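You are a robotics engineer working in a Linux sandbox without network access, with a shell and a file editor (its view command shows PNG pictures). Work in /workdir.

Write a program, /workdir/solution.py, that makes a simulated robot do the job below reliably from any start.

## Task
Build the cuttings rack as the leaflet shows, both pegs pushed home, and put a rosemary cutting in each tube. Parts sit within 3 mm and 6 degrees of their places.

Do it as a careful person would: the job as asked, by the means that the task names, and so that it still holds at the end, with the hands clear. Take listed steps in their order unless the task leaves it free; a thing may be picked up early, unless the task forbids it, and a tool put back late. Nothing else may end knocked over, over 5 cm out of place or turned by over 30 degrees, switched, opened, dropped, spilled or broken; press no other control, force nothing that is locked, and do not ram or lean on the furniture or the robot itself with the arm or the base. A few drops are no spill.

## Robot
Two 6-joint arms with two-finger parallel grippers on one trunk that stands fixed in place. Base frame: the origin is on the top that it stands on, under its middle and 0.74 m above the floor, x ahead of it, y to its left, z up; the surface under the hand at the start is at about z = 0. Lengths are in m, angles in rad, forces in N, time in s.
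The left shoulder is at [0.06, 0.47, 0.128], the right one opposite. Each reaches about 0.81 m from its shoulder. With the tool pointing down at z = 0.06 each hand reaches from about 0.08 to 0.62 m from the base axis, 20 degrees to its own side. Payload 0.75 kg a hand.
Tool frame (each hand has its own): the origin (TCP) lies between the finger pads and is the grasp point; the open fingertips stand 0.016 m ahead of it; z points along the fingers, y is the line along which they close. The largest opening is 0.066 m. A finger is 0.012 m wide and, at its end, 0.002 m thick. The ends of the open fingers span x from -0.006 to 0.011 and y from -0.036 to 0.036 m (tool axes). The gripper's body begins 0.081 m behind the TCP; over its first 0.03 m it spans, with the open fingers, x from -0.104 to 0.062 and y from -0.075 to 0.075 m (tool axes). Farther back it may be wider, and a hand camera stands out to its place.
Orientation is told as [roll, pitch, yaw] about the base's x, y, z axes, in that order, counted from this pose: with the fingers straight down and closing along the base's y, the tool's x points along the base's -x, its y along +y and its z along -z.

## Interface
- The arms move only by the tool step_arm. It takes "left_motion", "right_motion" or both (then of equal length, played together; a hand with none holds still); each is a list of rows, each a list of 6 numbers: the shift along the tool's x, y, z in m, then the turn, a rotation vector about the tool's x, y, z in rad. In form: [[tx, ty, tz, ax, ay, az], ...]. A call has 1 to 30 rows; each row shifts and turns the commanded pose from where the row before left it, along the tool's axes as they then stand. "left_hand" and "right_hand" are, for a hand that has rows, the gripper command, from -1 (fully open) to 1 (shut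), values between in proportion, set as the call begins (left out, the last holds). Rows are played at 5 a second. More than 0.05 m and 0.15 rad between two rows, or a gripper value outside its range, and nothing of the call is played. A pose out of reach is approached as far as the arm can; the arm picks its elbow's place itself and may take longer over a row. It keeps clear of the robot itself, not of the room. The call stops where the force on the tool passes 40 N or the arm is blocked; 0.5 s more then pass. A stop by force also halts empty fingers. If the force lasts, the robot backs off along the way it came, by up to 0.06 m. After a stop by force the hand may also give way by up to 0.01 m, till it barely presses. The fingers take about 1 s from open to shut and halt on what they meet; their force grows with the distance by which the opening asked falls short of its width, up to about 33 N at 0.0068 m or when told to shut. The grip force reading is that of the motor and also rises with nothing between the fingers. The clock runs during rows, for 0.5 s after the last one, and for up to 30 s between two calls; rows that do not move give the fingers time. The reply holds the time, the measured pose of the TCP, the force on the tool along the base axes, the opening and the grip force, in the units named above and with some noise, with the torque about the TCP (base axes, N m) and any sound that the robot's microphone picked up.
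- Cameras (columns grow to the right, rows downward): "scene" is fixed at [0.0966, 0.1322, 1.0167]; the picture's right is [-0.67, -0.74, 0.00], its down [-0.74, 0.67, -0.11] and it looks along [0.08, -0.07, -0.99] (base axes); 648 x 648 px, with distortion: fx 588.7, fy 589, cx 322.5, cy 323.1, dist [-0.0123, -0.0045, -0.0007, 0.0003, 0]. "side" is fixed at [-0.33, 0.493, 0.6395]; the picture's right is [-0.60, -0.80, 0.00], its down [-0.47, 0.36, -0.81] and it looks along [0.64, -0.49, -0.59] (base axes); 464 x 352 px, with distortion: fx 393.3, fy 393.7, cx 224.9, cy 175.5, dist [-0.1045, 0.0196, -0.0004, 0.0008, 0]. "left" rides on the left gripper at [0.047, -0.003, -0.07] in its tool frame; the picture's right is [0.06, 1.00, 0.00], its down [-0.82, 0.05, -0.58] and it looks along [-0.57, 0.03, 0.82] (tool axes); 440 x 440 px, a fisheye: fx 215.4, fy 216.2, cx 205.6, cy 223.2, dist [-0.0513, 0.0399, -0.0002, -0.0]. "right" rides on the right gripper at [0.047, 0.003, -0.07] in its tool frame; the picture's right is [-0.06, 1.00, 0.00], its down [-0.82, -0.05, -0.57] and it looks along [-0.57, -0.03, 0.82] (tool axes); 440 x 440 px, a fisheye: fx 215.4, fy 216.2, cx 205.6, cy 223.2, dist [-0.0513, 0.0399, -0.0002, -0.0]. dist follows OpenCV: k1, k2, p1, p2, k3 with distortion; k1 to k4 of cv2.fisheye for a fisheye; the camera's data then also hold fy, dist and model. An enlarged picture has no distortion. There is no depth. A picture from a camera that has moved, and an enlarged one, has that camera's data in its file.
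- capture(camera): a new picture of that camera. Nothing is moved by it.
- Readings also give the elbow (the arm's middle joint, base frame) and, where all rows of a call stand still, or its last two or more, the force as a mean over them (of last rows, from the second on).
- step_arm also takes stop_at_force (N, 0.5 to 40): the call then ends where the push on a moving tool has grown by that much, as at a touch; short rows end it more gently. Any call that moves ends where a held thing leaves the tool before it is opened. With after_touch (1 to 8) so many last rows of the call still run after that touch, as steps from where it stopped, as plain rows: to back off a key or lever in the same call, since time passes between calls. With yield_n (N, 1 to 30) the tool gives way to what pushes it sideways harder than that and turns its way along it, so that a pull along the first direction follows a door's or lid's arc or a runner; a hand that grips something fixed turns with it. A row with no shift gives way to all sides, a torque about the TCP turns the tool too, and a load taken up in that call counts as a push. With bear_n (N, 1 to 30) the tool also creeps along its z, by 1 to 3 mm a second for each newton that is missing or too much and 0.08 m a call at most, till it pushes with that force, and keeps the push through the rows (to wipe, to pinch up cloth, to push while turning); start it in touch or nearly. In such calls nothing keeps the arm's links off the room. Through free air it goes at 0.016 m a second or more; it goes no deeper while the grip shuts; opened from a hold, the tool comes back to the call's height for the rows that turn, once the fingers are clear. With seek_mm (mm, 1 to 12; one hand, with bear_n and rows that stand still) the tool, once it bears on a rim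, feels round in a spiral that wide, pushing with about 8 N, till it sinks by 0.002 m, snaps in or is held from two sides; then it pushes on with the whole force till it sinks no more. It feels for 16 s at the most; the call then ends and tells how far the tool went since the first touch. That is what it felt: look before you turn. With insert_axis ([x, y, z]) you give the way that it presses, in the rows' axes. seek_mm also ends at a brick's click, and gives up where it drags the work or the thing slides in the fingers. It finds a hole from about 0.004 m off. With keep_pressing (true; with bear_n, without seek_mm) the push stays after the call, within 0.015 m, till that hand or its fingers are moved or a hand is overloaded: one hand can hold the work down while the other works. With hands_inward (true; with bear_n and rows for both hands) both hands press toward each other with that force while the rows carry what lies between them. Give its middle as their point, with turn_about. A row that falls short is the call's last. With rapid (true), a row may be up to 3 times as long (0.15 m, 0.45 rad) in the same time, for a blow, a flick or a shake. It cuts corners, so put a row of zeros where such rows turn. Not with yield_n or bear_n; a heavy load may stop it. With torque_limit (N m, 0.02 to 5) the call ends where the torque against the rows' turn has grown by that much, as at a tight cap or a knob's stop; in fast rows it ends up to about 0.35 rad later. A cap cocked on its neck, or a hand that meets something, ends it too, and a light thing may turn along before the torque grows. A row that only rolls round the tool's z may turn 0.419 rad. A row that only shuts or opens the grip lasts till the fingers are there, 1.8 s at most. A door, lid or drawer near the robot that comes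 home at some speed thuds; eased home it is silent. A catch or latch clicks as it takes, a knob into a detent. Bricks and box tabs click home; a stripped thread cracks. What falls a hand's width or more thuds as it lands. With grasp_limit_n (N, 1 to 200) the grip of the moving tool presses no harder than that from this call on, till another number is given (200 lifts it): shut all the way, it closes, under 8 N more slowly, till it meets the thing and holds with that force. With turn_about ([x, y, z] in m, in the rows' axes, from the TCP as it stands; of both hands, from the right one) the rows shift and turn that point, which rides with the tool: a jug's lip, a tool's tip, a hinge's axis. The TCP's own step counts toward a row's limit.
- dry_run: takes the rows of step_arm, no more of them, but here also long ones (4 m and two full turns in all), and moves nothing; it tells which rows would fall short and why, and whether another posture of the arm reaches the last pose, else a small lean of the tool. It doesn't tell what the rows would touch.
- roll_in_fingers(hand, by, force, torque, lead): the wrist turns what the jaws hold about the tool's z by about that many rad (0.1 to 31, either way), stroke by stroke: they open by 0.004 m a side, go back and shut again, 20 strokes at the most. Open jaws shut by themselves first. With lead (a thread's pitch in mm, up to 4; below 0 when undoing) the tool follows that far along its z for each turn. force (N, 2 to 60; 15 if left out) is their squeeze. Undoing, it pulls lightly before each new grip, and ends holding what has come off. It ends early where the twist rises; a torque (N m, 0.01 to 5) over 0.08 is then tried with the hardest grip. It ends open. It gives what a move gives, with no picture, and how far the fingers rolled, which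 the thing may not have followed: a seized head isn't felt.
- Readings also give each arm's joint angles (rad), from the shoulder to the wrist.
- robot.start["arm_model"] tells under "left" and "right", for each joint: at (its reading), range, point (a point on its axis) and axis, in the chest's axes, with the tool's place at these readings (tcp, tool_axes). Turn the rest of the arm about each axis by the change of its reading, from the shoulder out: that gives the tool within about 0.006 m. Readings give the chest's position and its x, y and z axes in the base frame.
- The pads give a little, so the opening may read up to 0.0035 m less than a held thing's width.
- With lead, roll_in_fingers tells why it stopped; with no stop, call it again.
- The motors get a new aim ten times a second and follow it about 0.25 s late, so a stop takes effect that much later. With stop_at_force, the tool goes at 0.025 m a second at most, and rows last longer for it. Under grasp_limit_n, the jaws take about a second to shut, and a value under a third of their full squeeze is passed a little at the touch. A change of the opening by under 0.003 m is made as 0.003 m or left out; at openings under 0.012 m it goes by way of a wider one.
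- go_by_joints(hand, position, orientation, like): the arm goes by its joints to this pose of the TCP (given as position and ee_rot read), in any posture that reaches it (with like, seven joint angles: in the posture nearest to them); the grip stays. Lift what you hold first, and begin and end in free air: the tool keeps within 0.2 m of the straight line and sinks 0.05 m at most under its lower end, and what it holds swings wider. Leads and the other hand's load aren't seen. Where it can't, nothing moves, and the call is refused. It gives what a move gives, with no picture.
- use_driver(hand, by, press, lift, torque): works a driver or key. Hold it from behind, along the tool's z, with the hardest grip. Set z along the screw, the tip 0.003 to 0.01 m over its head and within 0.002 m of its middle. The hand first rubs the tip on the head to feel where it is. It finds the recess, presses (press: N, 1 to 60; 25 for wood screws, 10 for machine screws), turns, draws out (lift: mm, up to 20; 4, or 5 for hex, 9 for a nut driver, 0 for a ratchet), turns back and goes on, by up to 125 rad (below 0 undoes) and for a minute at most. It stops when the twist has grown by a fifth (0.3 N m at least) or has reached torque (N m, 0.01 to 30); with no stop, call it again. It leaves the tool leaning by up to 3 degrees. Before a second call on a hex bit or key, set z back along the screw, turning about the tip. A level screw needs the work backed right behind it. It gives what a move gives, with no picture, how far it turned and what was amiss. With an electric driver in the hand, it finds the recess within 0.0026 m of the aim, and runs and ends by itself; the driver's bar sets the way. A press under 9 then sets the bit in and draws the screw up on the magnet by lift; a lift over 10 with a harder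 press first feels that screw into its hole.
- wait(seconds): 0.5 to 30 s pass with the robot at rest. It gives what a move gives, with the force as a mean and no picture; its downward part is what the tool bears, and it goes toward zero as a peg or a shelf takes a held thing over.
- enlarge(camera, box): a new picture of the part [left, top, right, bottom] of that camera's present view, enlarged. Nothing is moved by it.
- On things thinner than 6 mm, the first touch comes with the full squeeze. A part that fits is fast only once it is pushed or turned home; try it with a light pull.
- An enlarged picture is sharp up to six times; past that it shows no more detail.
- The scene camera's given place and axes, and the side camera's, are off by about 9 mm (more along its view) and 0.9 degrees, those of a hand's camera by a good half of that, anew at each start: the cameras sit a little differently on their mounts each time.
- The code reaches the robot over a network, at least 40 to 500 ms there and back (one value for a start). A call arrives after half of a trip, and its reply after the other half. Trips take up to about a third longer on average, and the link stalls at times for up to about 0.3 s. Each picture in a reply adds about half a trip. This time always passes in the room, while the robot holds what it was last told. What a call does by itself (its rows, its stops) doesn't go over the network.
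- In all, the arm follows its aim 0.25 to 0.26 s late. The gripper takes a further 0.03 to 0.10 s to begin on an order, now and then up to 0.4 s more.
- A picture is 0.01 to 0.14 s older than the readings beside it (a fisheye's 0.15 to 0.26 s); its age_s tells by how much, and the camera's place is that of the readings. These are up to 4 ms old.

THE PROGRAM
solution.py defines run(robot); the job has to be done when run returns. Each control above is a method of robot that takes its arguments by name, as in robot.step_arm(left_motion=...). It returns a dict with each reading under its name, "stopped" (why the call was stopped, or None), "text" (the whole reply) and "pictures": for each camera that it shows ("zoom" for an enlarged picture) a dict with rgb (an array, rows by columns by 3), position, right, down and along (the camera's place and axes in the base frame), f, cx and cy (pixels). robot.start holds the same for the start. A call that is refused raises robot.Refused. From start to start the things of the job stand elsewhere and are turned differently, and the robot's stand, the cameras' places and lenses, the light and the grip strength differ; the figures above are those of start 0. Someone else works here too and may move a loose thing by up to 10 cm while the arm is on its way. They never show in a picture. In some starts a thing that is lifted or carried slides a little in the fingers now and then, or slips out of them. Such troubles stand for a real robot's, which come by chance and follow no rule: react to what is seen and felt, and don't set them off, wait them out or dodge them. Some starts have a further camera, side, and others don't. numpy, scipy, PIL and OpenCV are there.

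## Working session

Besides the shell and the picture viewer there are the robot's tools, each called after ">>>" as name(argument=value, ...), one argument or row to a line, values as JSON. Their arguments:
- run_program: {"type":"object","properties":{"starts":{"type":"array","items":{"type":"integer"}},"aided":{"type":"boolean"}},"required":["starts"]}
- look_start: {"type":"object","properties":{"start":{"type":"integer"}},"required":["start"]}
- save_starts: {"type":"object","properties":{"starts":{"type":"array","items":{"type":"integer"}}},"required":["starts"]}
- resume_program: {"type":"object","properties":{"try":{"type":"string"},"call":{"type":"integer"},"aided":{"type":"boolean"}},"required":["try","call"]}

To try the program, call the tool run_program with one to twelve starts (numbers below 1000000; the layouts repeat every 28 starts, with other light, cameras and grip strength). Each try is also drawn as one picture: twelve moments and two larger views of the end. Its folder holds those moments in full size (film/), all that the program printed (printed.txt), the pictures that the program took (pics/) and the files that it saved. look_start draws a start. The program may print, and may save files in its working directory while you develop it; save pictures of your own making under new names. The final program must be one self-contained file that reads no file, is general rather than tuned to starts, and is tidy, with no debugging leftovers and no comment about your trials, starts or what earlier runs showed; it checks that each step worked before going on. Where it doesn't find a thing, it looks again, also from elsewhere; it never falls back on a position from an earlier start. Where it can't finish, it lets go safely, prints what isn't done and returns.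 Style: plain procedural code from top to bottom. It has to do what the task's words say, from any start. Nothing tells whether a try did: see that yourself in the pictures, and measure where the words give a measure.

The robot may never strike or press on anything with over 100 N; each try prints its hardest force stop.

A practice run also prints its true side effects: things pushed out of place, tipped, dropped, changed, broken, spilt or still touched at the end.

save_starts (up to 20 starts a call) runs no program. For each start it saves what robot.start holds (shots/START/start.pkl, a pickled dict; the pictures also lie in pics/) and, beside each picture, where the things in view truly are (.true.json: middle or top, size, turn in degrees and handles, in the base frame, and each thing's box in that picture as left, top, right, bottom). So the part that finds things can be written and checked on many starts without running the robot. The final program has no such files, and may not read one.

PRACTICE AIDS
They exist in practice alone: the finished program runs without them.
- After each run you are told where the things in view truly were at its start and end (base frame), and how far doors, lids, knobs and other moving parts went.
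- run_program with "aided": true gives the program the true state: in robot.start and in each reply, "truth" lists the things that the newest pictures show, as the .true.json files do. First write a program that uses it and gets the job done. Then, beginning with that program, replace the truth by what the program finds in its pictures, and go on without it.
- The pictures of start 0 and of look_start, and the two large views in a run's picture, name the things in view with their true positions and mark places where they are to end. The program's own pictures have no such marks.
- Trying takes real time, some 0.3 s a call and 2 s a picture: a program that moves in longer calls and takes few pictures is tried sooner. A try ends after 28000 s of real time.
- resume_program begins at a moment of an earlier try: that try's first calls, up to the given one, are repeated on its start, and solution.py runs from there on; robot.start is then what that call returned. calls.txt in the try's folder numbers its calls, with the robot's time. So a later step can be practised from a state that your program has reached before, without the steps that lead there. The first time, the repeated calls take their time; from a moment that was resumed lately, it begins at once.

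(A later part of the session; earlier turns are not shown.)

```bash
cd /workdir; cat src/p5*.py src/p6*.py src/p7*.py
```

```text
# ---------------------------------------------------------------- taking pictures

def hand_picture(job, arm, around=None, radius=0.0):
    """A picture from the hand, whole or enlarged around a point, with the camera's calibrated pose."""
    if around is None:
        pic = make_picture(job.robot.capture(camera=arm.name)["pictures"][arm.name])
    else:
        lens = Record(**{**vars(job.lenses[arm.name]), "camera": tool_pose(arm) @ arm.mount})
        half = float(np.clip(radius * lens.focus[0] / norm(around - lens.camera[:3, 3]), 40, 140))
        middle = np.clip(project(lens, around), half, np.array(lens.rgb.shape[1::-1]) - half)
        box = [int(v) for v in (*(middle - half), *(middle + half))]
        pic = make_picture(job.robot.enlarge(camera=arm.name, box=box)["pictures"]["zoom"])
    pic.q, pic.opening = arm.q, arm.opening
    return seat(arm, pic)


def seat(arm, pic):
    """Gives a hand's picture the camera pose that the calibration tells, and the fingers in front of it."""
    pic.camera = tool_pose(arm, pic.q) @ arm.mount
    pic.blinds = [(FINGER_SHAPE, T) for T in finger_poses(inv(arm.mount), pic.opening - 0.001)]
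    return pic


def scene_picture(job):
    """The scene camera's view with both arms aside, joined from four enlarged pictures."""
    for arm in job.arms:
        park(job, arm)
    lens = job.lenses["scene"]
    height, width = lens.rgb.shape[:2]
    whole = Record(rgb=np.zeros((2 * height, 2 * width, 3), np.float32), focus=2 * lens.focus, centre=2 * lens.centre,
                   model=None, dist=None, camera=lens.camera, blinds=[], cache={})
    weights = np.zeros_like(whole.rgb[..., :1]) + 1e-6
    for left, top in ((0, 0), (0.47, 0), (0, 0.47), (0.47, 0.47)):
        box = [int(v) for v in (left * width, top * height, (left + 0.53) * width, (top + 0.53) * height)]
        tile = make_picture(job.robot.enlarge(camera="scene", box=box)["pictures"]["zoom"])
        scale = whole.focus / tile.focus
        warp = np.column_stack([np.diag(scale), whole.centre - scale * tile.centre])
        fade = np.outer(*(np.minimum(np.arange(n), np.arange(n)[::-1]) for n in tile.rgb.shape[:2])).astype(np.float32)
        fade = cv2.warpAffine(fade, warp, (2 * width, 2 * height))[..., None]
        whole.rgb += fade * cv2.warpAffine(tile.rgb, warp, (2 * width, 2 * height), flags=cv2.INTER_CUBIC,
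                                           borderMode=cv2.BORDER_REPLICATE)
        weights += fade
    whole.rgb = (whole.rgb / weights).round().astype(np.uint8)
    return whole


# ---------------------------------------------------------------- finding things

def middle_of(shape, T):
    return apply(T, (shape.low + shape.high) / 2)


def size_of(shape):
    return norm(shape.high - shape.low) / 2


def views_of(pics, things, others, margin=0.02):
    """A view for each picture and each thing (shape, pose), with whatever may hide that thing."""
    return [(cut_out(pic, middle_of(shape, T), size_of(shape) + margin), shape,
             [*others, *(other for other in things if other[1] is not T)]) for pic in pics for shape, T in things]


def fit_things(pics, things, others, spread, frame=None):
    """Fits things as one rigid body. spread is the doubt in shift and turn, along the axes of the frame."""
    frame = pose(p=middle_of(*things[0])) if frame is None else frame
    views = views_of(pics, things, others, 0.015 + 3 * max(spread[:3]))

    def change(x):
        return frame @ small(x * spread) @ inv(frame)

    def place(x):
        moved = change(x)
        return [(pic.camera, moved @ T) for pic in pics for _, T in things]

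    fit = polish(views, place, search(views, place, np.zeros(6)))
    fit.change = change(fit.x)
    return fit


def doubt(across, height, tilt, turn):
    return np.array([across, across, height, tilt, tilt, turn])


def sweep(pic, shape, rest, spots, reach, count):
    """The best matches of a shape that lies in the pose rest, turned any way, within reach of the spots."""
    size, matches = size_of(shape), []
    turns = np.arange(0, 2 * np.pi, 0.075 if size > 0.1 else 0.17)
    for spot in spots:
        near = cut_out(pic, spot, reach + size, 0.003 if size > 0.1 else 0.0012)
        half = int(reach * near.focus[0] / norm(spot - near.camera[:3, 3])) + 1
        maps = np.pad(edge_maps(near, 2), ((0, 0), (half, half), (half, half)))
        windows = np.lib.stride_tricks.sliding_window_view(maps, (2 * half + 1,) * 2, (1, 2))
        for turn in turns:
            T = pose(rz(turn), spot) @ rest
            points, pixels, normals = visible_edges(near, near.camera, shape, T, [])
            if len(points) > 0.15 * len(shape.points):
                every = slice(None, None, len(points) // 90 + 1)
                score = windows[direction_index(normals[every]), *(pixels[every, ::-1].T + 0.5).astype(int)].mean(0)
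                row, column = np.unravel_index(score.argmax(), score.shape)
                middle = apply(T, points).mean(0)
                moved = on_plane(near, project(near, middle) + [column - half, row - half], middle[2])
                matches.append((score.max(), shifted(T, moved - middle)))
    best = []
    for score, T in sorted(matches, key=lambda match: -match[0]):
        ends = apply(T, [shape.low, shape.high])
        if len(best) < count and all(norm(apply(other, [shape.low, shape.high]) - ends).max() > 0.3 * size for _, other in best):
            best.append((score, T))
    return best


def grid(low, high, step, z=0.0):
    """Spots that cover a rectangle."""
    xs, ys = (np.linspace(a, b, 2 * int(np.ceil((b - a) / step)) + 1)[1::2] for a, b in zip(low, high))
    return [np.array([x, y, z]) for x in xs for y in ys]


def lying(kind, turn, height):
    """A part's pose when it lies with its middle over the origin."""
    return shifted(pose(turn), UP * height - turn @ middle_of(SHAPES[kind], np.eye(4)))


RESTS = {kind: np.eye(4) for kind in ("base", "rail", "tube holder", "cutting holder")}
RESTS.update({kind: lying(kind, ry(np.pi / 2), height)
              for kind, height in (("upright", 0.008), ("peg", 0.01), ("tube", 0.0125), ("cutting", 0.0145))})
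STOCKED = {("tube holder", "upright"): [(30, 60, 24)], ("cutting holder", "upright"): [(-30, 60, 34)],
           ("tube holder", "tube"): [(-30, y, 4) for y in STOCK],
           ("cutting holder", "cutting"): [(30, y, 50) for y in STOCK]}
WANTED = {"base": 1, "cutting holder": 1, "tube holder": 1, "rail": 1, "upright": 2, "peg": 2, "tube": 4, "cutting": 4}
ENOUGH = {"base": 0.6, "cutting holder": 0.6, "tube holder": 0.6, "rail": 0.6, "upright": 0.4, "peg": 0.5, "tube": 0.25,
          "cutting": 0.35}
TABLE = (0.0, -0.55), (0.6, 0.6)


def chroma(pic):
    """How much redder and how much bluer than green each pixel is, counted from the colour of the table."""
    if "chroma" not in pic.cache:
        value = np.log(cv2.GaussianBlur(pic.rgb.astype(np.float32), (0, 0), 0.8) + 4)
        tint = value[..., ::2] - value[..., 1:2]
        pixels = project(pic, np.array(grid((0.05, -0.3), (0.45, 0.45), 0.01)))
        pixels = pixels[in_picture(pic, pixels)]
        table = sample(tint, pixels[None])[0] if len(pixels) > 20 else tint.reshape(-1, 2)
        warm = table[:, 0] - table[:, 1]
        pic.cache["chroma"] = tint - np.median(table[warm >= np.median(warm)], 0)
    return pic.cache["chroma"]


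def greenery(pic):
    red, blue = np.moveaxis(chroma(pic), 2, 0)
    return np.clip((-red - 0.5 * np.maximum(blue, 0) - 0.15) / 0.15, 0, 1)


def leafy(pic, T, others):
    """How well the colours bear out a cutting at T: green where its leaves are and none on its cork."""
    share = []
    for heights, radius in ((np.linspace(0.02, 0.048, 8), 0.004), (np.linspace(-0.004, 0.01, 4), 0.006)):
        points = apply(T, [(x * radius, y * radius, z) for z in heights for x, y in ((1, 0), (0, 1), (-1, 0), (0, -1))])
        seen = in_sight(pic, points, others)
        share.append(sample(greenery(pic), project(pic, points[seen])[None]).mean() if seen.sum() > 5 else 0.3)
    return float(np.clip(share[0] / 0.35, 0, 1) * np.clip(1.3 - 2 * share[1], 0, 1))


def green_spots(pic):
    """Places on the table with about as much green as a cutting has."""
    green = cv2.morphologyEx((greenery(pic) > 0.5).astype(np.uint8), cv2.MORPH_CLOSE, np.ones((5, 5), np.uint8))
    _, _, stats, middles = cv2.connectedComponentsWithStats(green)
    spots = [(on_plane(pic, middle, 0.015), area) for middle, area in zip(middles[1:], stats[1:, 4])]
    return [spot * [1, 1, 0] for spot, area in spots if (spot[:2] > TABLE[0]).all() and (spot[:2] < TABLE[1]).all()
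            and 4e-5 < area * (norm(spot - pic.camera[:3, 3]) / pic.focus[0]) ** 2 < 2.5e-3]


def collides(job, shape, T):
    """Whether a part at T would take up room that a known part takes."""
    middle = (shape.low + shape.high) / 2
    points = apply(T, middle + 0.7 * (shape.points[::5] - middle))
    for other, at in solids(job):
        local = apply(inv(at), points)
        inside = outside(other.solids, local) < 0
        if other.holes and other is not shape:
            inside &= outside(other.holes, local) > 0
        if inside.mean() > 0.25:
            return True
    return False


def appraise(job, pics, kind, T, spread, but=()):
    """Fits a part near T. Gives how well the pictures bear it out, and its pose."""
    others = solids(job, but)
    fit = fit_things(pics, [(SHAPES[kind], T)], others, spread)
    T, score = fit.change @ T, fit.support * min(1, fit.count / 40)
    return score * (max(leafy(pic, T, others) for pic in pics) if kind == "cutting" else 1), T


def guesses(job, pic, kind):
    """Batches of poses in which a part may be, from the likeliest to a search of the whole table."""
    shape, holders = SHAPES[kind], [part for part in standing(job) if part.kind.endswith("holder")]
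    yield [part.pose for part in job.parts if part.kind == kind and part.state == "lost"]
    yield [holder.pose @ pose(p=np.array(at) * MM) for holder in holders for at in STOCKED.get((holder.kind, kind), [])]
    if kind == "cutting":
        yield [T for spot in green_spots(pic) for _, T in sweep(pic, shape, RESTS[kind], [spot], 0.04, 4)]
    if kind == "peg":
        tops = [apply(holder.pose, spot) for holder in holders
                for spot in grid((-0.07, -0.13), (0.07, 0.13), 0.14, holder.shape.high[2])]
        yield [T for _, T in sweep(pic, shape, RESTS[kind], tops, 0.07, 6)]
    step = 0.08 if pic.blinds else 0.17
    spots = [spot for spot in grid(*TABLE, step) if in_picture(pic, project(pic, spot))
             and (not pic.blinds or norm(spot - pic.camera[:3, 3]) < 0.42)]
    yield [T for _, T in sweep(pic, shape, RESTS[kind], spots, step / 2, 8)]


def make_part(kind, T):
    """A part is loose, held, set or lost; tried lists the arms and grips that have had a go at it."""
    return Record(kind=kind, shape=SHAPES[kind], pose=T, state="loose", tried=[])


def loose(job, kind):
    return [part for part in job.parts if part.kind == kind and part.state == "loose"]


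def count_of(job, kind):
    return sum(part.kind == kind and part.state != "lost" for part in job.parts)


def find(job, pic, kind):
    """Adds the missing parts of a kind that the picture shows, with less trust where one was lost before."""
    shape = SHAPES[kind]
    lost = [middle_of(shape, part.pose) for part in job.parts if part.kind == kind and part.state == "lost"]
    for batch in guesses(job, pic, kind) if count_of(job, kind) < WANTED[kind] else ():
        spread = doubt(0.003, job.height_doubt, 0.003, 0.04 if size_of(shape) > 0.1 else 0.08)
        fits = [appraise(job, [pic], kind, T, spread) for T in batch if not collides(job, shape, T)]
        fits = [(score * 0.9 ** sum(norm(middle_of(shape, T) - spot) < 0.015 for spot in lost), T) for score, T in fits]
        for score, T in sorted(fits, key=lambda fit: -fit[0]):
            DEBUG(kind, score, T)
            if score > ENOUGH[kind] and not collides(job, shape, T):
                job.parts.append(make_part(kind, T))
                if count_of(job, kind) == WANTED[kind]:
                    return


def level_scene_camera(job, pic):
    """Corrects the scene camera's height and tilt, from the big flat parts all lying on one table."""
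    plates, given = standing(job), pic.camera
    tops = [apply(part.pose, UP * part.shape.high[2]) for part in plates]
    views = [(cut_out(pic, top, 0.18), part.shape, [(MAST, np.eye(4))]) for part, top in zip(plates, tops)]
    table = np.median([part.pose[2, 3] for part in plates])

    def place(x):
        turn, eye, placed = rot([0.016 * x[0], 0.016 * x[1], 0]), given[:3, 3] + UP * (0.006 * x[2] - table), []
        for part, top, own in zip(plates, tops, x[3:].reshape(-1, 3)):
            ray, height = turn @ (top - given[:3, 3]), part.shape.high[2]
            spot = eye + ray * (height - eye[2]) / ray[2] + [*0.002 * own[:2], -height]
            placed.append((pose(turn @ given[:3, :3], eye), pose(rz(heading(part.pose) + 0.01 * own[2]), spot)))
        return placed

    fit = polish(views, place, np.zeros(3 + 3 * len(plates)), (3, 2, 2, 1.5, 1, 1))
    for part, (camera, T) in zip(plates, place(fit.x)):
        part.pose, pic.camera = T, camera
    job.lenses["scene"].camera, job.height_doubt = pic.camera, 0.001


# ---------------------------------------------------------------- calibrating

def camera_slope(arm, q):
    """How the tool's pose, in its own frame, changes with each of the arm's errors."""
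    back = inv(tool_pose(arm, q))
    changes = [back @ tool_pose(arm, q, arm.errors + change) for change in 1e-4 * np.eye(18)]
    return np.array([[*T[:3, 3], *rotvec(T[:3, :3])] for T in changes]).T / 1e-4


POSE_NOISE = np.diag([0.0004] * 3 + [0.0012] * 3) ** 2


def calibration_postures(job, arm, count, rng):
    """Postures that look at the base from above and that together tell the most about the arm's errors."""
    options = []
    for _ in range(3000):
        turn = rz(arm.side * rng.uniform(-0.3, 1.9)) @ ry(-rng.uniform(-0.1, 1.1)) @ DOWN @ rz(rng.uniform(-np.pi, np.pi))
        target = job.base.pose[:3, 3] + [rng.uniform(0, 0.08), -arm.side * rng.uniform(0, 0.2), 0]
        T = pose(turn, target - turn @ [-0.1, 0, 1] * rng.uniform(0.2, 0.34))
        q = joints_for(arm, T)
        if q is not None and strain(q) < 0.8 and T[2, 3] > 0.2 and len(options) < 80:
            _, known, clutter = gaps(job, arm_balls(arm, q, WIDEST))
            if known.min() > 0.029 and T[0, 3] < 0.4:
                options.append((q, camera_slope(arm, q)))
    spread, chosen = np.diag(ARM_ERRORS ** 2), []
    for _ in range(min(count, len(options))):
        gains = [np.linalg.slogdet(J @ spread @ J.T + POSE_NOISE)[1] for _, J in options]
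        q, J = options.pop(int(np.argmax(gains)))
        spread = spread - spread @ J.T @ np.linalg.solve(J @ spread @ J.T + POSE_NOISE, J @ spread)
        chosen.append(q)
    ordered = [arm.q]
    while chosen:
        ordered.append(chosen.pop(int(np.argmin([path_length(arm, ordered[-1], q) for q in chosen]))))
    return ordered[1:]


def fit_mount(arm, pics):
    """Finds where the camera sits on the hand, from how it sees the fingertips."""
    shape, spread = fingertip_shape(pics[0].opening), doubt(0.0045, 0.0045, 0.007, 0.007)
    views = [(Record(**{**vars(pic), "blinds": []}), shape, []) for pic in pics]

    def place(x):
        return [(arm.mount @ small(x * spread), np.eye(4))] * len(views)

    fit = polish(views, place, search(views, place, np.zeros(6)))
    arm.mount = place(fit.x)[0][0]
    return fit.support


def learn_from(job, arm, pic):
    """One Kalman step on the arm's errors, from where a picture shows the big parts. Tells whether it fitted."""
    J, tool = camera_slope(arm, pic.q), tool_pose(arm, pic.q)
    root = np.linalg.cholesky(J @ arm.spread @ J.T + POSE_NOISE)
    things = [(part.shape, part.pose) for part in standing(job) if size_of(part.shape) > 0.1]
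    others = solids(job)
    views = [(seat(arm, pic), shape, [other for other in others if other[1] is not T]) for shape, T in things]

    def place(x):
        camera = tool @ small(root @ x) @ arm.mount
        return [(camera, T) for _, T in things]

    fit = polish(views, place, search(views, place, search(views, place, np.zeros(6)), 600))
    DEBUG('learn', fit.support, fit.count, fit.x)
    if fit.support < 0.5 or fit.count < 80 or norm(fit.x) > 7:
        return False
    gain = arm.spread @ J.T @ np.linalg.inv(root).T
    arm.errors = arm.errors + gain @ fit.x
    arm.spread = arm.spread - gain @ (np.eye(6) - fit.covariance) @ gain.T
    return True


def calibrate(job, arm):
    """Looks at the table from several postures and fits the arm's errors. Gives the pictures."""
    pics, rng = [], np.random.default_rng(0)
    for _ in range(3):
        for q in calibration_postures(job, arm, 8, rng):
            travel(job, arm, q)
            pics.append(hand_picture(job, arm))
        fit_mount(arm, pics)
        for _ in range(2):
            arm.spread = np.diag(ARM_ERRORS ** 2)
            good = [pic for pic in pics if learn_from(job, arm, pic)]
        if len(good) >= 6:
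            return [seat(arm, pic) for pic in good]
    raise Setback(f"the {arm.name} hand's pictures do not match the table")


def free_depth(job, pic):
    """For each pixel, how far the view is known to be free: to the bare table, to a known part or not at all."""
    light, (red, blue) = pic.rgb.max(2), np.moveaxis(chroma(pic), 2, 0)
    wood = (red > -0.1) & (blue < 0.14) & (light > 0.25 * np.percentile(light, 75))
    patch = np.ones((pic.rgb.shape[0] // 130 * 2 + 1,) * 2, np.uint8)
    depth = cv2.morphologyEx(9 * wood.astype(np.float32), cv2.MORPH_OPEN, patch)
    parts = [apply(inv(pic.camera) @ T, shape.corners) for shape, T in solids(job)]
    covers = sorted([(norm(X).max() + GRID_STEP, X) for X in parts if X[:, 2].min() > 0.02], key=lambda cover: -cover[0])
    for far, X in covers + [(0.0, apply(T, shape.corners)) for shape, T in pic.blinds]:
        cv2.fillConvexPoly(depth, cv2.convexHull(to_pixel(pic, X).round().astype(np.int32)), far)
    return cv2.erode(cv2.morphologyEx(depth, cv2.MORPH_CLOSE, patch), np.ones((3, 3), np.uint8))


def map_clutter(job, pics):
    """Distances to whatever else stands on the table: all room that the pictures do not show to be free."""
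    points = GRID_LOW + GRID_STEP * np.moveaxis(np.indices(GRID_SIZE), 0, -1).reshape(-1, 3)
    votes = np.zeros(len(points))
    for pic in pics:
        pixels = project(pic, points)
        seen = in_picture(pic, pixels)
        free = free_depth(job, pic)[tuple(pixels[seen].round().astype(int).T[::-1])]
        votes[seen] += (norm(points[seen] - pic.camera[:3, 3]) < free) * (1 if pic.blinds else 2)
    filled = np.logical_and.accumulate(votes.reshape(GRID_SIZE) < 2, 2)
    job.clutter = GRID_STEP * np.where(filled, 0.5 - distance_transform_edt(filled), distance_transform_edt(~filled) - 0.5)


def face_the_lettering(job, pics):
    """Turns the base's frame so that its lettered side, from which the leaflet shows the pegs going in, is at -y."""
    contrast = {-1: [], 1: []}
    for pic in pics:
        eye = apply(inv(job.base.pose), pic.camera[:3, 3])
        side = int(np.sign(eye[1]))
        face = np.array([(x, 0.045 * side, z) for x in np.arange(-0.07, 0.07, 0.001) for z in np.arange(0.007, 0.018, 0.002)])
        points = apply(job.base.pose, face)
        seen = in_sight(pic, points, solids(job, [job.base]))
        if seen.mean() > 0.6 and side * unit(eye - face.mean(0))[1] > 0.3:
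            light = sample(pic.rgb.mean(2, dtype=np.float32), project(pic, points[seen])[None]) + 10
            contrast[side].append(np.percentile(light, 92) / np.percentile(light, 25))
    DEBUG('letters', contrast)
    near, far = (np.median(contrast[side] + [1.35]) for side in (-1, 1))
    if far > near:
        job.base.pose = job.base.pose @ pose(rz(np.pi))
```

```bash
cd /workdir; cat src/p8*.py src/pz*.py; cat dev/rec.py
```

```text
# ---------------------------------------------------------------- planning

def grip(width, closing, height, reach, lean, cost):
    """A way to hold a part. The fingers close at that height on its axis and their tips reach so far past it.

    All in mm and degrees. With closing and lean at 0 they close along the part's y and point along its -z.
    """
    turn, pad = rz(np.radians(closing)) @ DOWN @ ry(np.radians(lean)), np.array([3.5, 0, 16 - reach]) * MM
    return Record(width=width * MM, pad=pad, in_tool=inv(pose(turn, UP * height * MM - turn @ pad)), cost=cost)


# Grips from which the hand's camera sees the place, grips that only shift a part, and the shut fingers on a peg's head.
LEANS, ACROSS = range(-45, 91, 15), (-120, -105, -90, -75, -60, 60, 75, 90, 105, 120)
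SETTING_GRIPS = {
    "upright": [grip(16, 90, 96, 13, lean, (lean / 50) ** 2) for lean in LEANS]
    + [grip(46, 0, 60, 3, lean, 3) for lean in LEANS if abs(lean) > 30],
    "rail": [grip(50, 0, 8 + abs(lean) / 12, 4.5, lean, (lean / 35) ** 2) for lean in LEANS if lean < 60],
    "peg": [grip(20, 0, 15, 5.5, lean, ((abs(lean) - 90) / 40) ** 2 + 0.2 * (lean > 0)) for lean in (*ACROSS, -45, 45)],
    "tube": [grip(25, 0, 110, 10 - abs(lean) / 20, lean, (lean / 70) ** 2) for lean in LEANS],
    "cutting": [grip(29, 0, 7, 6.5, lean, ((abs(lean) - 45) / 60) ** 2) for lean in LEANS],
}
SHIFTING_GRIPS = {
    "upright": [grip(46, 0, 50, 4.5, lean, 0) for lean in ACROSS] + SETTING_GRIPS["upright"],
    "rail": SETTING_GRIPS["rail"],
    "peg": SETTING_GRIPS["peg"],
    "tube": [grip(25, 0, height, 6, lean, 0) for lean in ACROSS for height in (30, 62, 95)] + SETTING_GRIPS["tube"],
    "cutting": [grip(29, 0, 7, 6.5, lean, ((abs(lean) - 90) / 60) ** 2) for lean in (*ACROSS, -135, -45, 45, 135)]
    + [grip(19.8, 0, -8.5, 4, lean, 2) for lean in (-120, -105, 90, 105, 120)],
}
PRESSES = [grip(0, 0, 28 + 6 * abs(np.sin(np.radians(lean))), 0, lean, ((lean + 45) / 45) ** 2)
           for lean in (-45, -60, -30, -75, 45, 60)]
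TURNS = {"upright": 2, "rail": 2, "peg": 4, "tube": 24, "cutting": 24}
LOOK_BACK, HOVER = 0.06, 0.025


def place(kind, at, depth, mouth, into, turn=np.eye(3)):
    """A place in the base's frame. The part goes in by depth; its close fit begins at mouth, both in mm."""
    return Record(kind=kind, pose=pose(turn, np.array(at) * MM), depth=depth * MM, mouth=mouth * MM, into=into, part=None)


def rack_places():
    return ([place("upright", (x, 0, 8), 16, 16, "base") for x in SLOTS] + [place("rail", (0, 0, 84), 37, 37, "upright")]
            + [place("peg", (x, -25, 8 + PEG_HOLE), 42, 42, "upright", rx(np.pi / 2)) for x in SLOTS]
            + [place("tube", (x, 0, 8), 92, 92, "rail") for x in SOCKETS]
            + [place("cutting", (x, 0, 133), 44, 10, "tube") for x in SOCKETS])


def backed(T, by):
    return shifted(T, -T[:3, 2] * by)


def goal_of(job, spot):
    """A place as a goal: the part's pose, the shift from which it goes in, and an extra cost."""
    T = job.base.pose @ spot.pose
    return T, T[:3, 2] * (spot.depth + HOVER), 0.0


def way_out(job, kind, T):
    """The shift that frees a part at T: back out of its place if it sticks in one, else straight up."""
    for spot in job.places:
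        off = inv(job.base.pose @ spot.pose) @ T
        if spot.kind == kind and norm(off[:2, 3]) < 0.01 and off[2, 3] < spot.depth + 0.005 and off[2, 2] > 0.9:
            return goal_of(job, spot)[1] * (1 - off[2, 3] / (spot.depth + HOVER))
    return UP * (0.076 if T[2, 2] > 0.9 and kind != "rail" else 0.04)


def stations(arm, poses):
    """Joint angles for tool poses along one move and how awkward they are, or None if the arm cannot do it well."""
    postures = []
    for T in poses:
        q = joints_for(arm, T)
        if q is None or q[2] < 0.5 or q[4] < 0.25 or (q - JOINT_LOW).min() < 0.06 or (JOINT_HIGH - q).min() < 0.04:
            return None
        postures.append(q)
    return (max(map(strain, postures)), postures) if np.ptp(postures, axis=0).max() < 1 else None


def crowding(job, arm, postures, opening, but):
    """The cost of how near the arm comes to other things; infinite if it would touch one."""
    balls = np.vstack([arm_balls(arm, q, opening) for q in postures])
    (table, known, clutter), body = gaps(job, balls, but), balls[:, 3] > 0
    near = np.minimum(table[body].min(), known[body].min()), known[~body].min()
    if near[0] < 0.004 or near[1] < 0.001 or table.min() < 0.0012:
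        return np.inf
    return 2 * (1 - min(near[0] / 0.02, 1)) ** 2 + 2 * (1 - min(near[1] / 0.007, 1)) ** 2 + (1 - min(clutter.min() / 0.015, 1)) ** 2


def cheapest(job, arm, options, width, limit):
    """The best of some moves (tool poses, the part's pose, extra cost, parts to leave out), with its finger opening."""
    reachable = [(found[0] + extra, found[1], T, but) for poses, T, extra, but in options
                 if extra < limit and (found := stations(arm, poses))]
    best = Record(cost=limit, pose=None)
    for cost, postures, T, but in sorted(reachable, key=lambda option: option[0]):
        for room, tight in ((0.016, 0), (0.01, 0.3), (0.006, 1), (0.003, 4)):
            if cost + tight < best.cost:
                total = cost + tight + crowding(job, arm, postures, min(width + room, WIDEST), but)
                if total < best.cost:
                    best = Record(cost=total, pose=T, opening=min(width + room, WIDEST), parts=but)
    return best


def turned(kind, T):
    """All the poses in which a part looks the same."""
    return [T @ pose(rz(2 * np.pi * k / TURNS[kind])) for k in range(TURNS[kind])]


def picks(job, parts, arm, hold):
    """The moves that take one of the parts with a grip. At a cost, the fingers may brush loose cuttings aside."""
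    for part in parts:
        out = way_out(job, part.kind, part.pose)
        tried = sum(0.3 + 1.2 * (name == arm.name and other is hold) for name, other in part.tried)
        for T in turned(part.kind, part.pose):
            tool = T @ inv(hold.in_tool)
            if tool[2, 2] < -0.1 and abs(tool[2, 1]) < 0.72:
                poses = [tool, backed(tool, 0.025), backed(tool, LOOK_BACK), shifted(tool, out)]
                yield poses, T, 3 * tool[2, 1] ** 2 + tried, [part]
                yield poses, T, 3 * tool[2, 1] ** 2 + tried + 10, [part, *loose(job, "cutting")]


def puts(kind, goals, in_tool):
    """The moves that take a held part to one of the goals."""
    for goal, way_in, extra in goals:
        for T in turned(kind, goal):
            tool = T @ inv(in_tool)
            if tool[2, 2] < 0.2:
                yield [tool, shifted(tool, way_in / 2), shifted(tool, way_in), backed(tool, LOOK_BACK)], T, extra, []


def plan(job, parts, goals, grips, limit):
    """The best arm and grip to take one of the parts to one of the goals."""
    best, kind = Record(cost=limit, arm=None), parts[0].kind
    for hold in sorted(grips[kind], key=lambda hold: hold.cost):
        for arm in job.arms:
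            pick = cheapest(job, arm, picks(job, parts, arm, hold), hold.width, best.cost - hold.cost)
            if pick.pose is not None:
                put = cheapest(job, arm, puts(kind, goals, hold.in_tool), hold.width, best.cost - hold.cost - pick.cost)
                if put.pose is not None:
                    best = Record(cost=hold.cost + pick.cost + put.cost, arm=arm, hold=hold, pick=pick, put=put)
    return best


def resting_goals(job, kind, rests):
    """Goals for putting a part down, turned any way, on the two emptiest spots of the table."""
    spots = np.array(grid((0.2, -0.2), (0.48, 0.3), 0.02, 0.02))
    room = np.minimum(*gaps(job, np.insert(spots, 3, 0.1, 1))[1:]) - 0.1 * norm(spots[:, :2] - (0.33, 0.0))
    chosen = spots[room.argmax()], spots[(room - (norm(spots - spots[room.argmax()]) < 0.06)).argmax()]
    poses = [pose(rz(k * np.pi / 4), spot * [1, 1, 0] + MM * UP) @ rest for spot in chosen for rest in rests for k in range(8)]
    return [(T, 0.04 * UP, 0.0) for T in poses
            if np.min(gaps(job, np.insert(apply(T, SHAPES[kind].points), 3, 0, 1))[1:]) > 0.008]


def plan_shift(job, parts, spot, limit):
    """The best way to lay one of the parts down elsewhere, so that it can be set in from there."""
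    goals = []
    for T, way_in, _ in resting_goals(job, spot.kind, [RESTS[spot.kind]]):
        onward = plan(job, [make_part(spot.kind, T)], [goal_of(job, spot)], SETTING_GRIPS, min(limit, 5))
        if onward.arm:
            goals.append((T, way_in, onward.cost))
    return plan(job, parts, goals, SHIFTING_GRIPS, limit)


def vantage(job, point, distance):
    """A free arm and an easy, clear posture from which it looks down on a point, from a side drawn by lot; or None."""
    side, best = job.rng.uniform(-np.pi, np.pi), (np.inf, None)
    for arm in [arm for arm in job.arms if not arm.held] * 300:
        lean, aside, roll = job.rng.uniform([0.1, -np.pi, -np.pi], [0.7, np.pi, np.pi])
        camera = rz(side + aside) @ ry(lean) @ DOWN @ rz(roll)
        turn = camera @ ry(0.35)
        q = joints_for(arm, pose(turn, point - camera[:, 2] * distance - turn @ arm.mount[:3, 3]))
        if q is not None and (cost := strain(q) + abs(lean - 0.45) + 0.3 * abs(aside)) < best[0]:
            if np.min(gaps(job, arm_balls(arm, q, WIDEST))) > 0.02:
                best = cost, (arm, q)
    return best[1]


# ---------------------------------------------------------------- the job

def look_around(job, kind):
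    """Searches the table from the hands for the missing parts of a kind, beginning round the rack."""
    spots = grid((0.1, -0.45), (0.55, 0.55), 0.25)
    for spot in sorted(spots, key=lambda spot: norm(spot - job.last_seen)):
        if count_of(job, kind) < WANTED[kind] and (pic := look_down(job, spot, 0.32)):
            find(job, pic, kind)


def get_ready(job):
    """Finds the parts, calibrates both arms and maps what else stands on the table."""
    job.parts, pic = [], scene_picture(job)
    for kind in WANTED:
        find(job, pic, kind)
        if kind == "base":
            look_around(job, kind)
        if not job.parts:
            raise Setback("the base is not to be seen")
        if kind == "rail":
            level_scene_camera(job, pic)
    job.base = job.parts[0]
    job.base.state = "set"
    pics = [pic] + [seen for arm in job.arms for seen in calibrate(job, arm)]
    map_clutter(job, pics)
    face_the_lettering(job, pics)
    job.ready = True


def find_rack(job, pic):
    """Finds the rack again where someone has moved it."""
    was, firm = job.base.pose, [job.base] + [spot.part for spot in job.places[:3] if spot.part]
    spots, fits = grid(was[:2, 3] - 0.15, was[:2, 3] + 0.15, 0.15), []
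    for T in [was] + [T for _, T in sweep(pic, job.base.shape, np.eye(4), spots, 0.075, 6)]:
        move_rack(job, T if T[:3, 0] @ was[:3, 0] > 0 else T @ pose(rz(np.pi)))
        fit = fit_things([pic], [(part.shape, part.pose) for part in firm], solids(job, firm), doubt(0.003, 0.001, 0.003, 0.04))
        fits.append((fit.support + 0.05 * (T is was), fit.change @ job.base.pose))
    score, T = max(fits, key=lambda fit: fit[0])
    DEBUG('findrack', [round(float(f[0]), 2) for f in fits], (T - was)[:3, 3] * 1000)
    move_rack(job, T if score > 0.45 else was)


def survey(job):
    """Looks over the table again: checks where the parts are and finds those that are missing."""
    pic = scene_picture(job)
    find_rack(job, pic)
    for part in standing(job):
        if part.state == "loose":
            score, T = appraise(job, [pic], part.kind, part.pose, doubt(0.002, 0.001, 0.003, 0.02), [part])
            DEBUG('survey', part.kind, score, (T - part.pose)[:3, 3] * 1000)
            if score < 0.8 * ENOUGH[part.kind]:
                part.state = "lost"
    for kind in WANTED:
        find(job, pic, kind)


def get_clear(job, arm):
    """Takes a hand away from what it is close to, with its part if it still has one and if that comes free."""
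    if arm.held and slipped_out(arm):
        job.last_seen, arm.held.state, arm.held = held_pose(arm)[:3, 3], "lost", None
    load = arm.held and (arm.held.shape, arm.in_tool)
    if np.min(gaps(job, arm_balls(arm, arm.q, arm.opening, load))) < 0.015:
        away = way_out(job, arm.held.kind, held_pose(arm)) if arm.held else -0.04 * tool_pose(arm)[:3, 2]
        try:
            slide(job, arm, shifted(tool_pose(arm), away), 0.3)
        except Setback:
            if arm.held:
                let_go(job, arm, arm.opening + 0.008)


def recover(job):
    """Gets the hands clear after a setback and takes stock."""
    note(job, job.robot.wait(seconds=2.0))
    for arm in job.arms:
        get_clear(job, arm)
    survey(job)
    check_seats(job, job.places)


def next_place(job):
    """The leaflet's next step. Tubes and cuttings go in from the end that is far from the arm that brings them."""
    empty = [spot for spot in job.places if spot.part is None]
    alike = [spot for spot in empty if spot.kind == empty[0].kind]
    return min(alike, key=lambda spot: goal_of(job, spot)[0][1, 3] * (1 if spot.kind == "tube" else -1), default=None)


def advance(job, spot):
    """Fills a place, or lays a part for it where it is easier to take."""
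    for arm in job.arms:
        if arm.held:
            return set_in(job, arm, spot) if arm.held.kind == spot.kind and arm.goes < 2 else put_aside(job, arm)
    if not loose(job, spot.kind):
        look_around(job, spot.kind)
    parts = loose(job, spot.kind)
    if not parts:
        raise Setback(f"no {spot.kind} is to be seen")
    direct = plan(job, parts, [goal_of(job, spot)], SETTING_GRIPS, 30.0)
    shift = plan_shift(job, parts, spot, direct.cost - 2) if direct.cost > 3.5 else Record(arm=None)
    DEBUG('plan', spot.kind, direct.arm and direct.arm.name, direct.cost, direct.arm and np.degrees(angle(direct.hold.in_tool[:3, 2], -UP)), shift.arm and (shift.arm.name, shift.cost))
    if shift.arm:
        pick_up(job, shift)
        lay_down(job, shift.arm, [(shift.put.pose, 0.04 * UP, 0.0)])
    elif direct.arm:
        pick_up(job, direct)
    else:
        raise Setback(f"no {spot.kind} can be gripped where it is")


def work(job):
    """Goes through the leaflet's steps that are left, and checks the whole at the end."""
    while spot := next_place(job):
        advance(job, spot)
        if spot.kind == "peg" and all(other.part for other in job.places if other.kind == "peg"):
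            secure_pegs(job)
    check_seats(job, job.places)
    secure_pegs(job)


def build(robot):
    start = robot.start
    job = Record(robot=robot, arms=[make_arm(start, "left", -1), make_arm(start, "right", 1)], parts=[], base=None,
                 places=rack_places(), height_doubt=0.01, ready=False, last_seen=np.array([0.3, 0.0, 0.0]),
                 rng=np.random.default_rng(0), lenses={name: make_picture(data) for name, data in start["pictures"].items()},
                 clutter=np.zeros(GRID_SIZE) + GRID_LOW[2] + GRID_STEP * np.arange(GRID_SIZE[2]) - 0.15)
    robot.job = job
    finish(job)


def finish(job):
    done = False
    for attempt in range(8):
        try:
            if not job.ready:
                get_ready(job)
            elif attempt:
                recover(job)
            work(job)
            done = True
            break
        except (Setback, job.robot.Refused) as setback:
            DEBUG('setback', setback)
            print(f"Setback: {setback}")
    for arm in job.arms:
        try:
            get_clear(job, arm)
            if arm.held:
                put_aside(job, arm)
            park(job, arm)
        except (Setback, job.robot.Refused) as setback:
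            print(f"Setback: {setback}")
    empty = [spot.kind for spot in job.places if spot.part is None]
    print("The rack is built and planted." if done else f"Not done: {', '.join(empty) or 'the last check of the pegs'}.")




# ---- development recorder (not part of the final program)
import pickle, time, traceback, copy
np.set_printoptions(precision=2, suppress=True, linewidth=200)
class Recorder:
    def __init__(s, robot): s.r=robot; s.start=robot.start; s.Refused=robot.Refused; s.log=[]; s.time=0; s.job=None; s.n=0; s.last=robot.start
    def __getattr__(s, name):
        def call(**kw):
            r=getattr(s.r,name)(**kw); d=dict(r); d['pictures']={k:{a:b for a,b in v.items() if a!='rgb'} for k,v in (r.get('pictures') or {}).items()}; s.log.append((name,kw,d)); s.n+=1
            if 'left_position' in r: s.time=r['time']; s.last=r
            return r
        return call
    def dump(s): pickle.dump((dict(s.start),s.log),open('log.pkl','wb'))
REC=[]; LINES=[]
def fmt(v):
    if isinstance(v,(float,np.floating)): return '%.2f'%v
    if isinstance(v,np.ndarray) and v.shape==(4,4): return str(v[:3,3]*1000)
    return str(v)
def DEBUG(*a):
    a=tuple(str(x) if isinstance(x,Exception) else x for x in a)
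    r=REC[0]; LINES.append('%d t%.0f '%(r.n,r.time)+' '.join(map(fmt,a)))
    if a[0] in('look','grip','rack','seat','plan','setback','findrack','press'):
        j=r.job; r.log.append(('mark',a,copy.deepcopy(dict(parts=[(p.kind,p.state,p.pose) for p in j.parts],arms=[{k:(v.kind if k=='held' and v else v) for k,v in vars(m).items()} for m in j.arms]))))
def run(robot):
    robot=Recorder(robot); REC.append(robot); t0=time.time()
    try: build(robot)
    except Exception: LINES.append(traceback.format_exc()); print(traceback.format_exc()[-300:])
    try: robot.capture(camera='scene')
    except Exception: pass
    open('debug.txt','w').write('\n'.join(LINES)+'\n'); robot.dump(); print('t',robot.time,round(time.time()-t0))
    j=robot.job; j.robot=None; pickle.dump(j,open('job.pkl','wb'))
```

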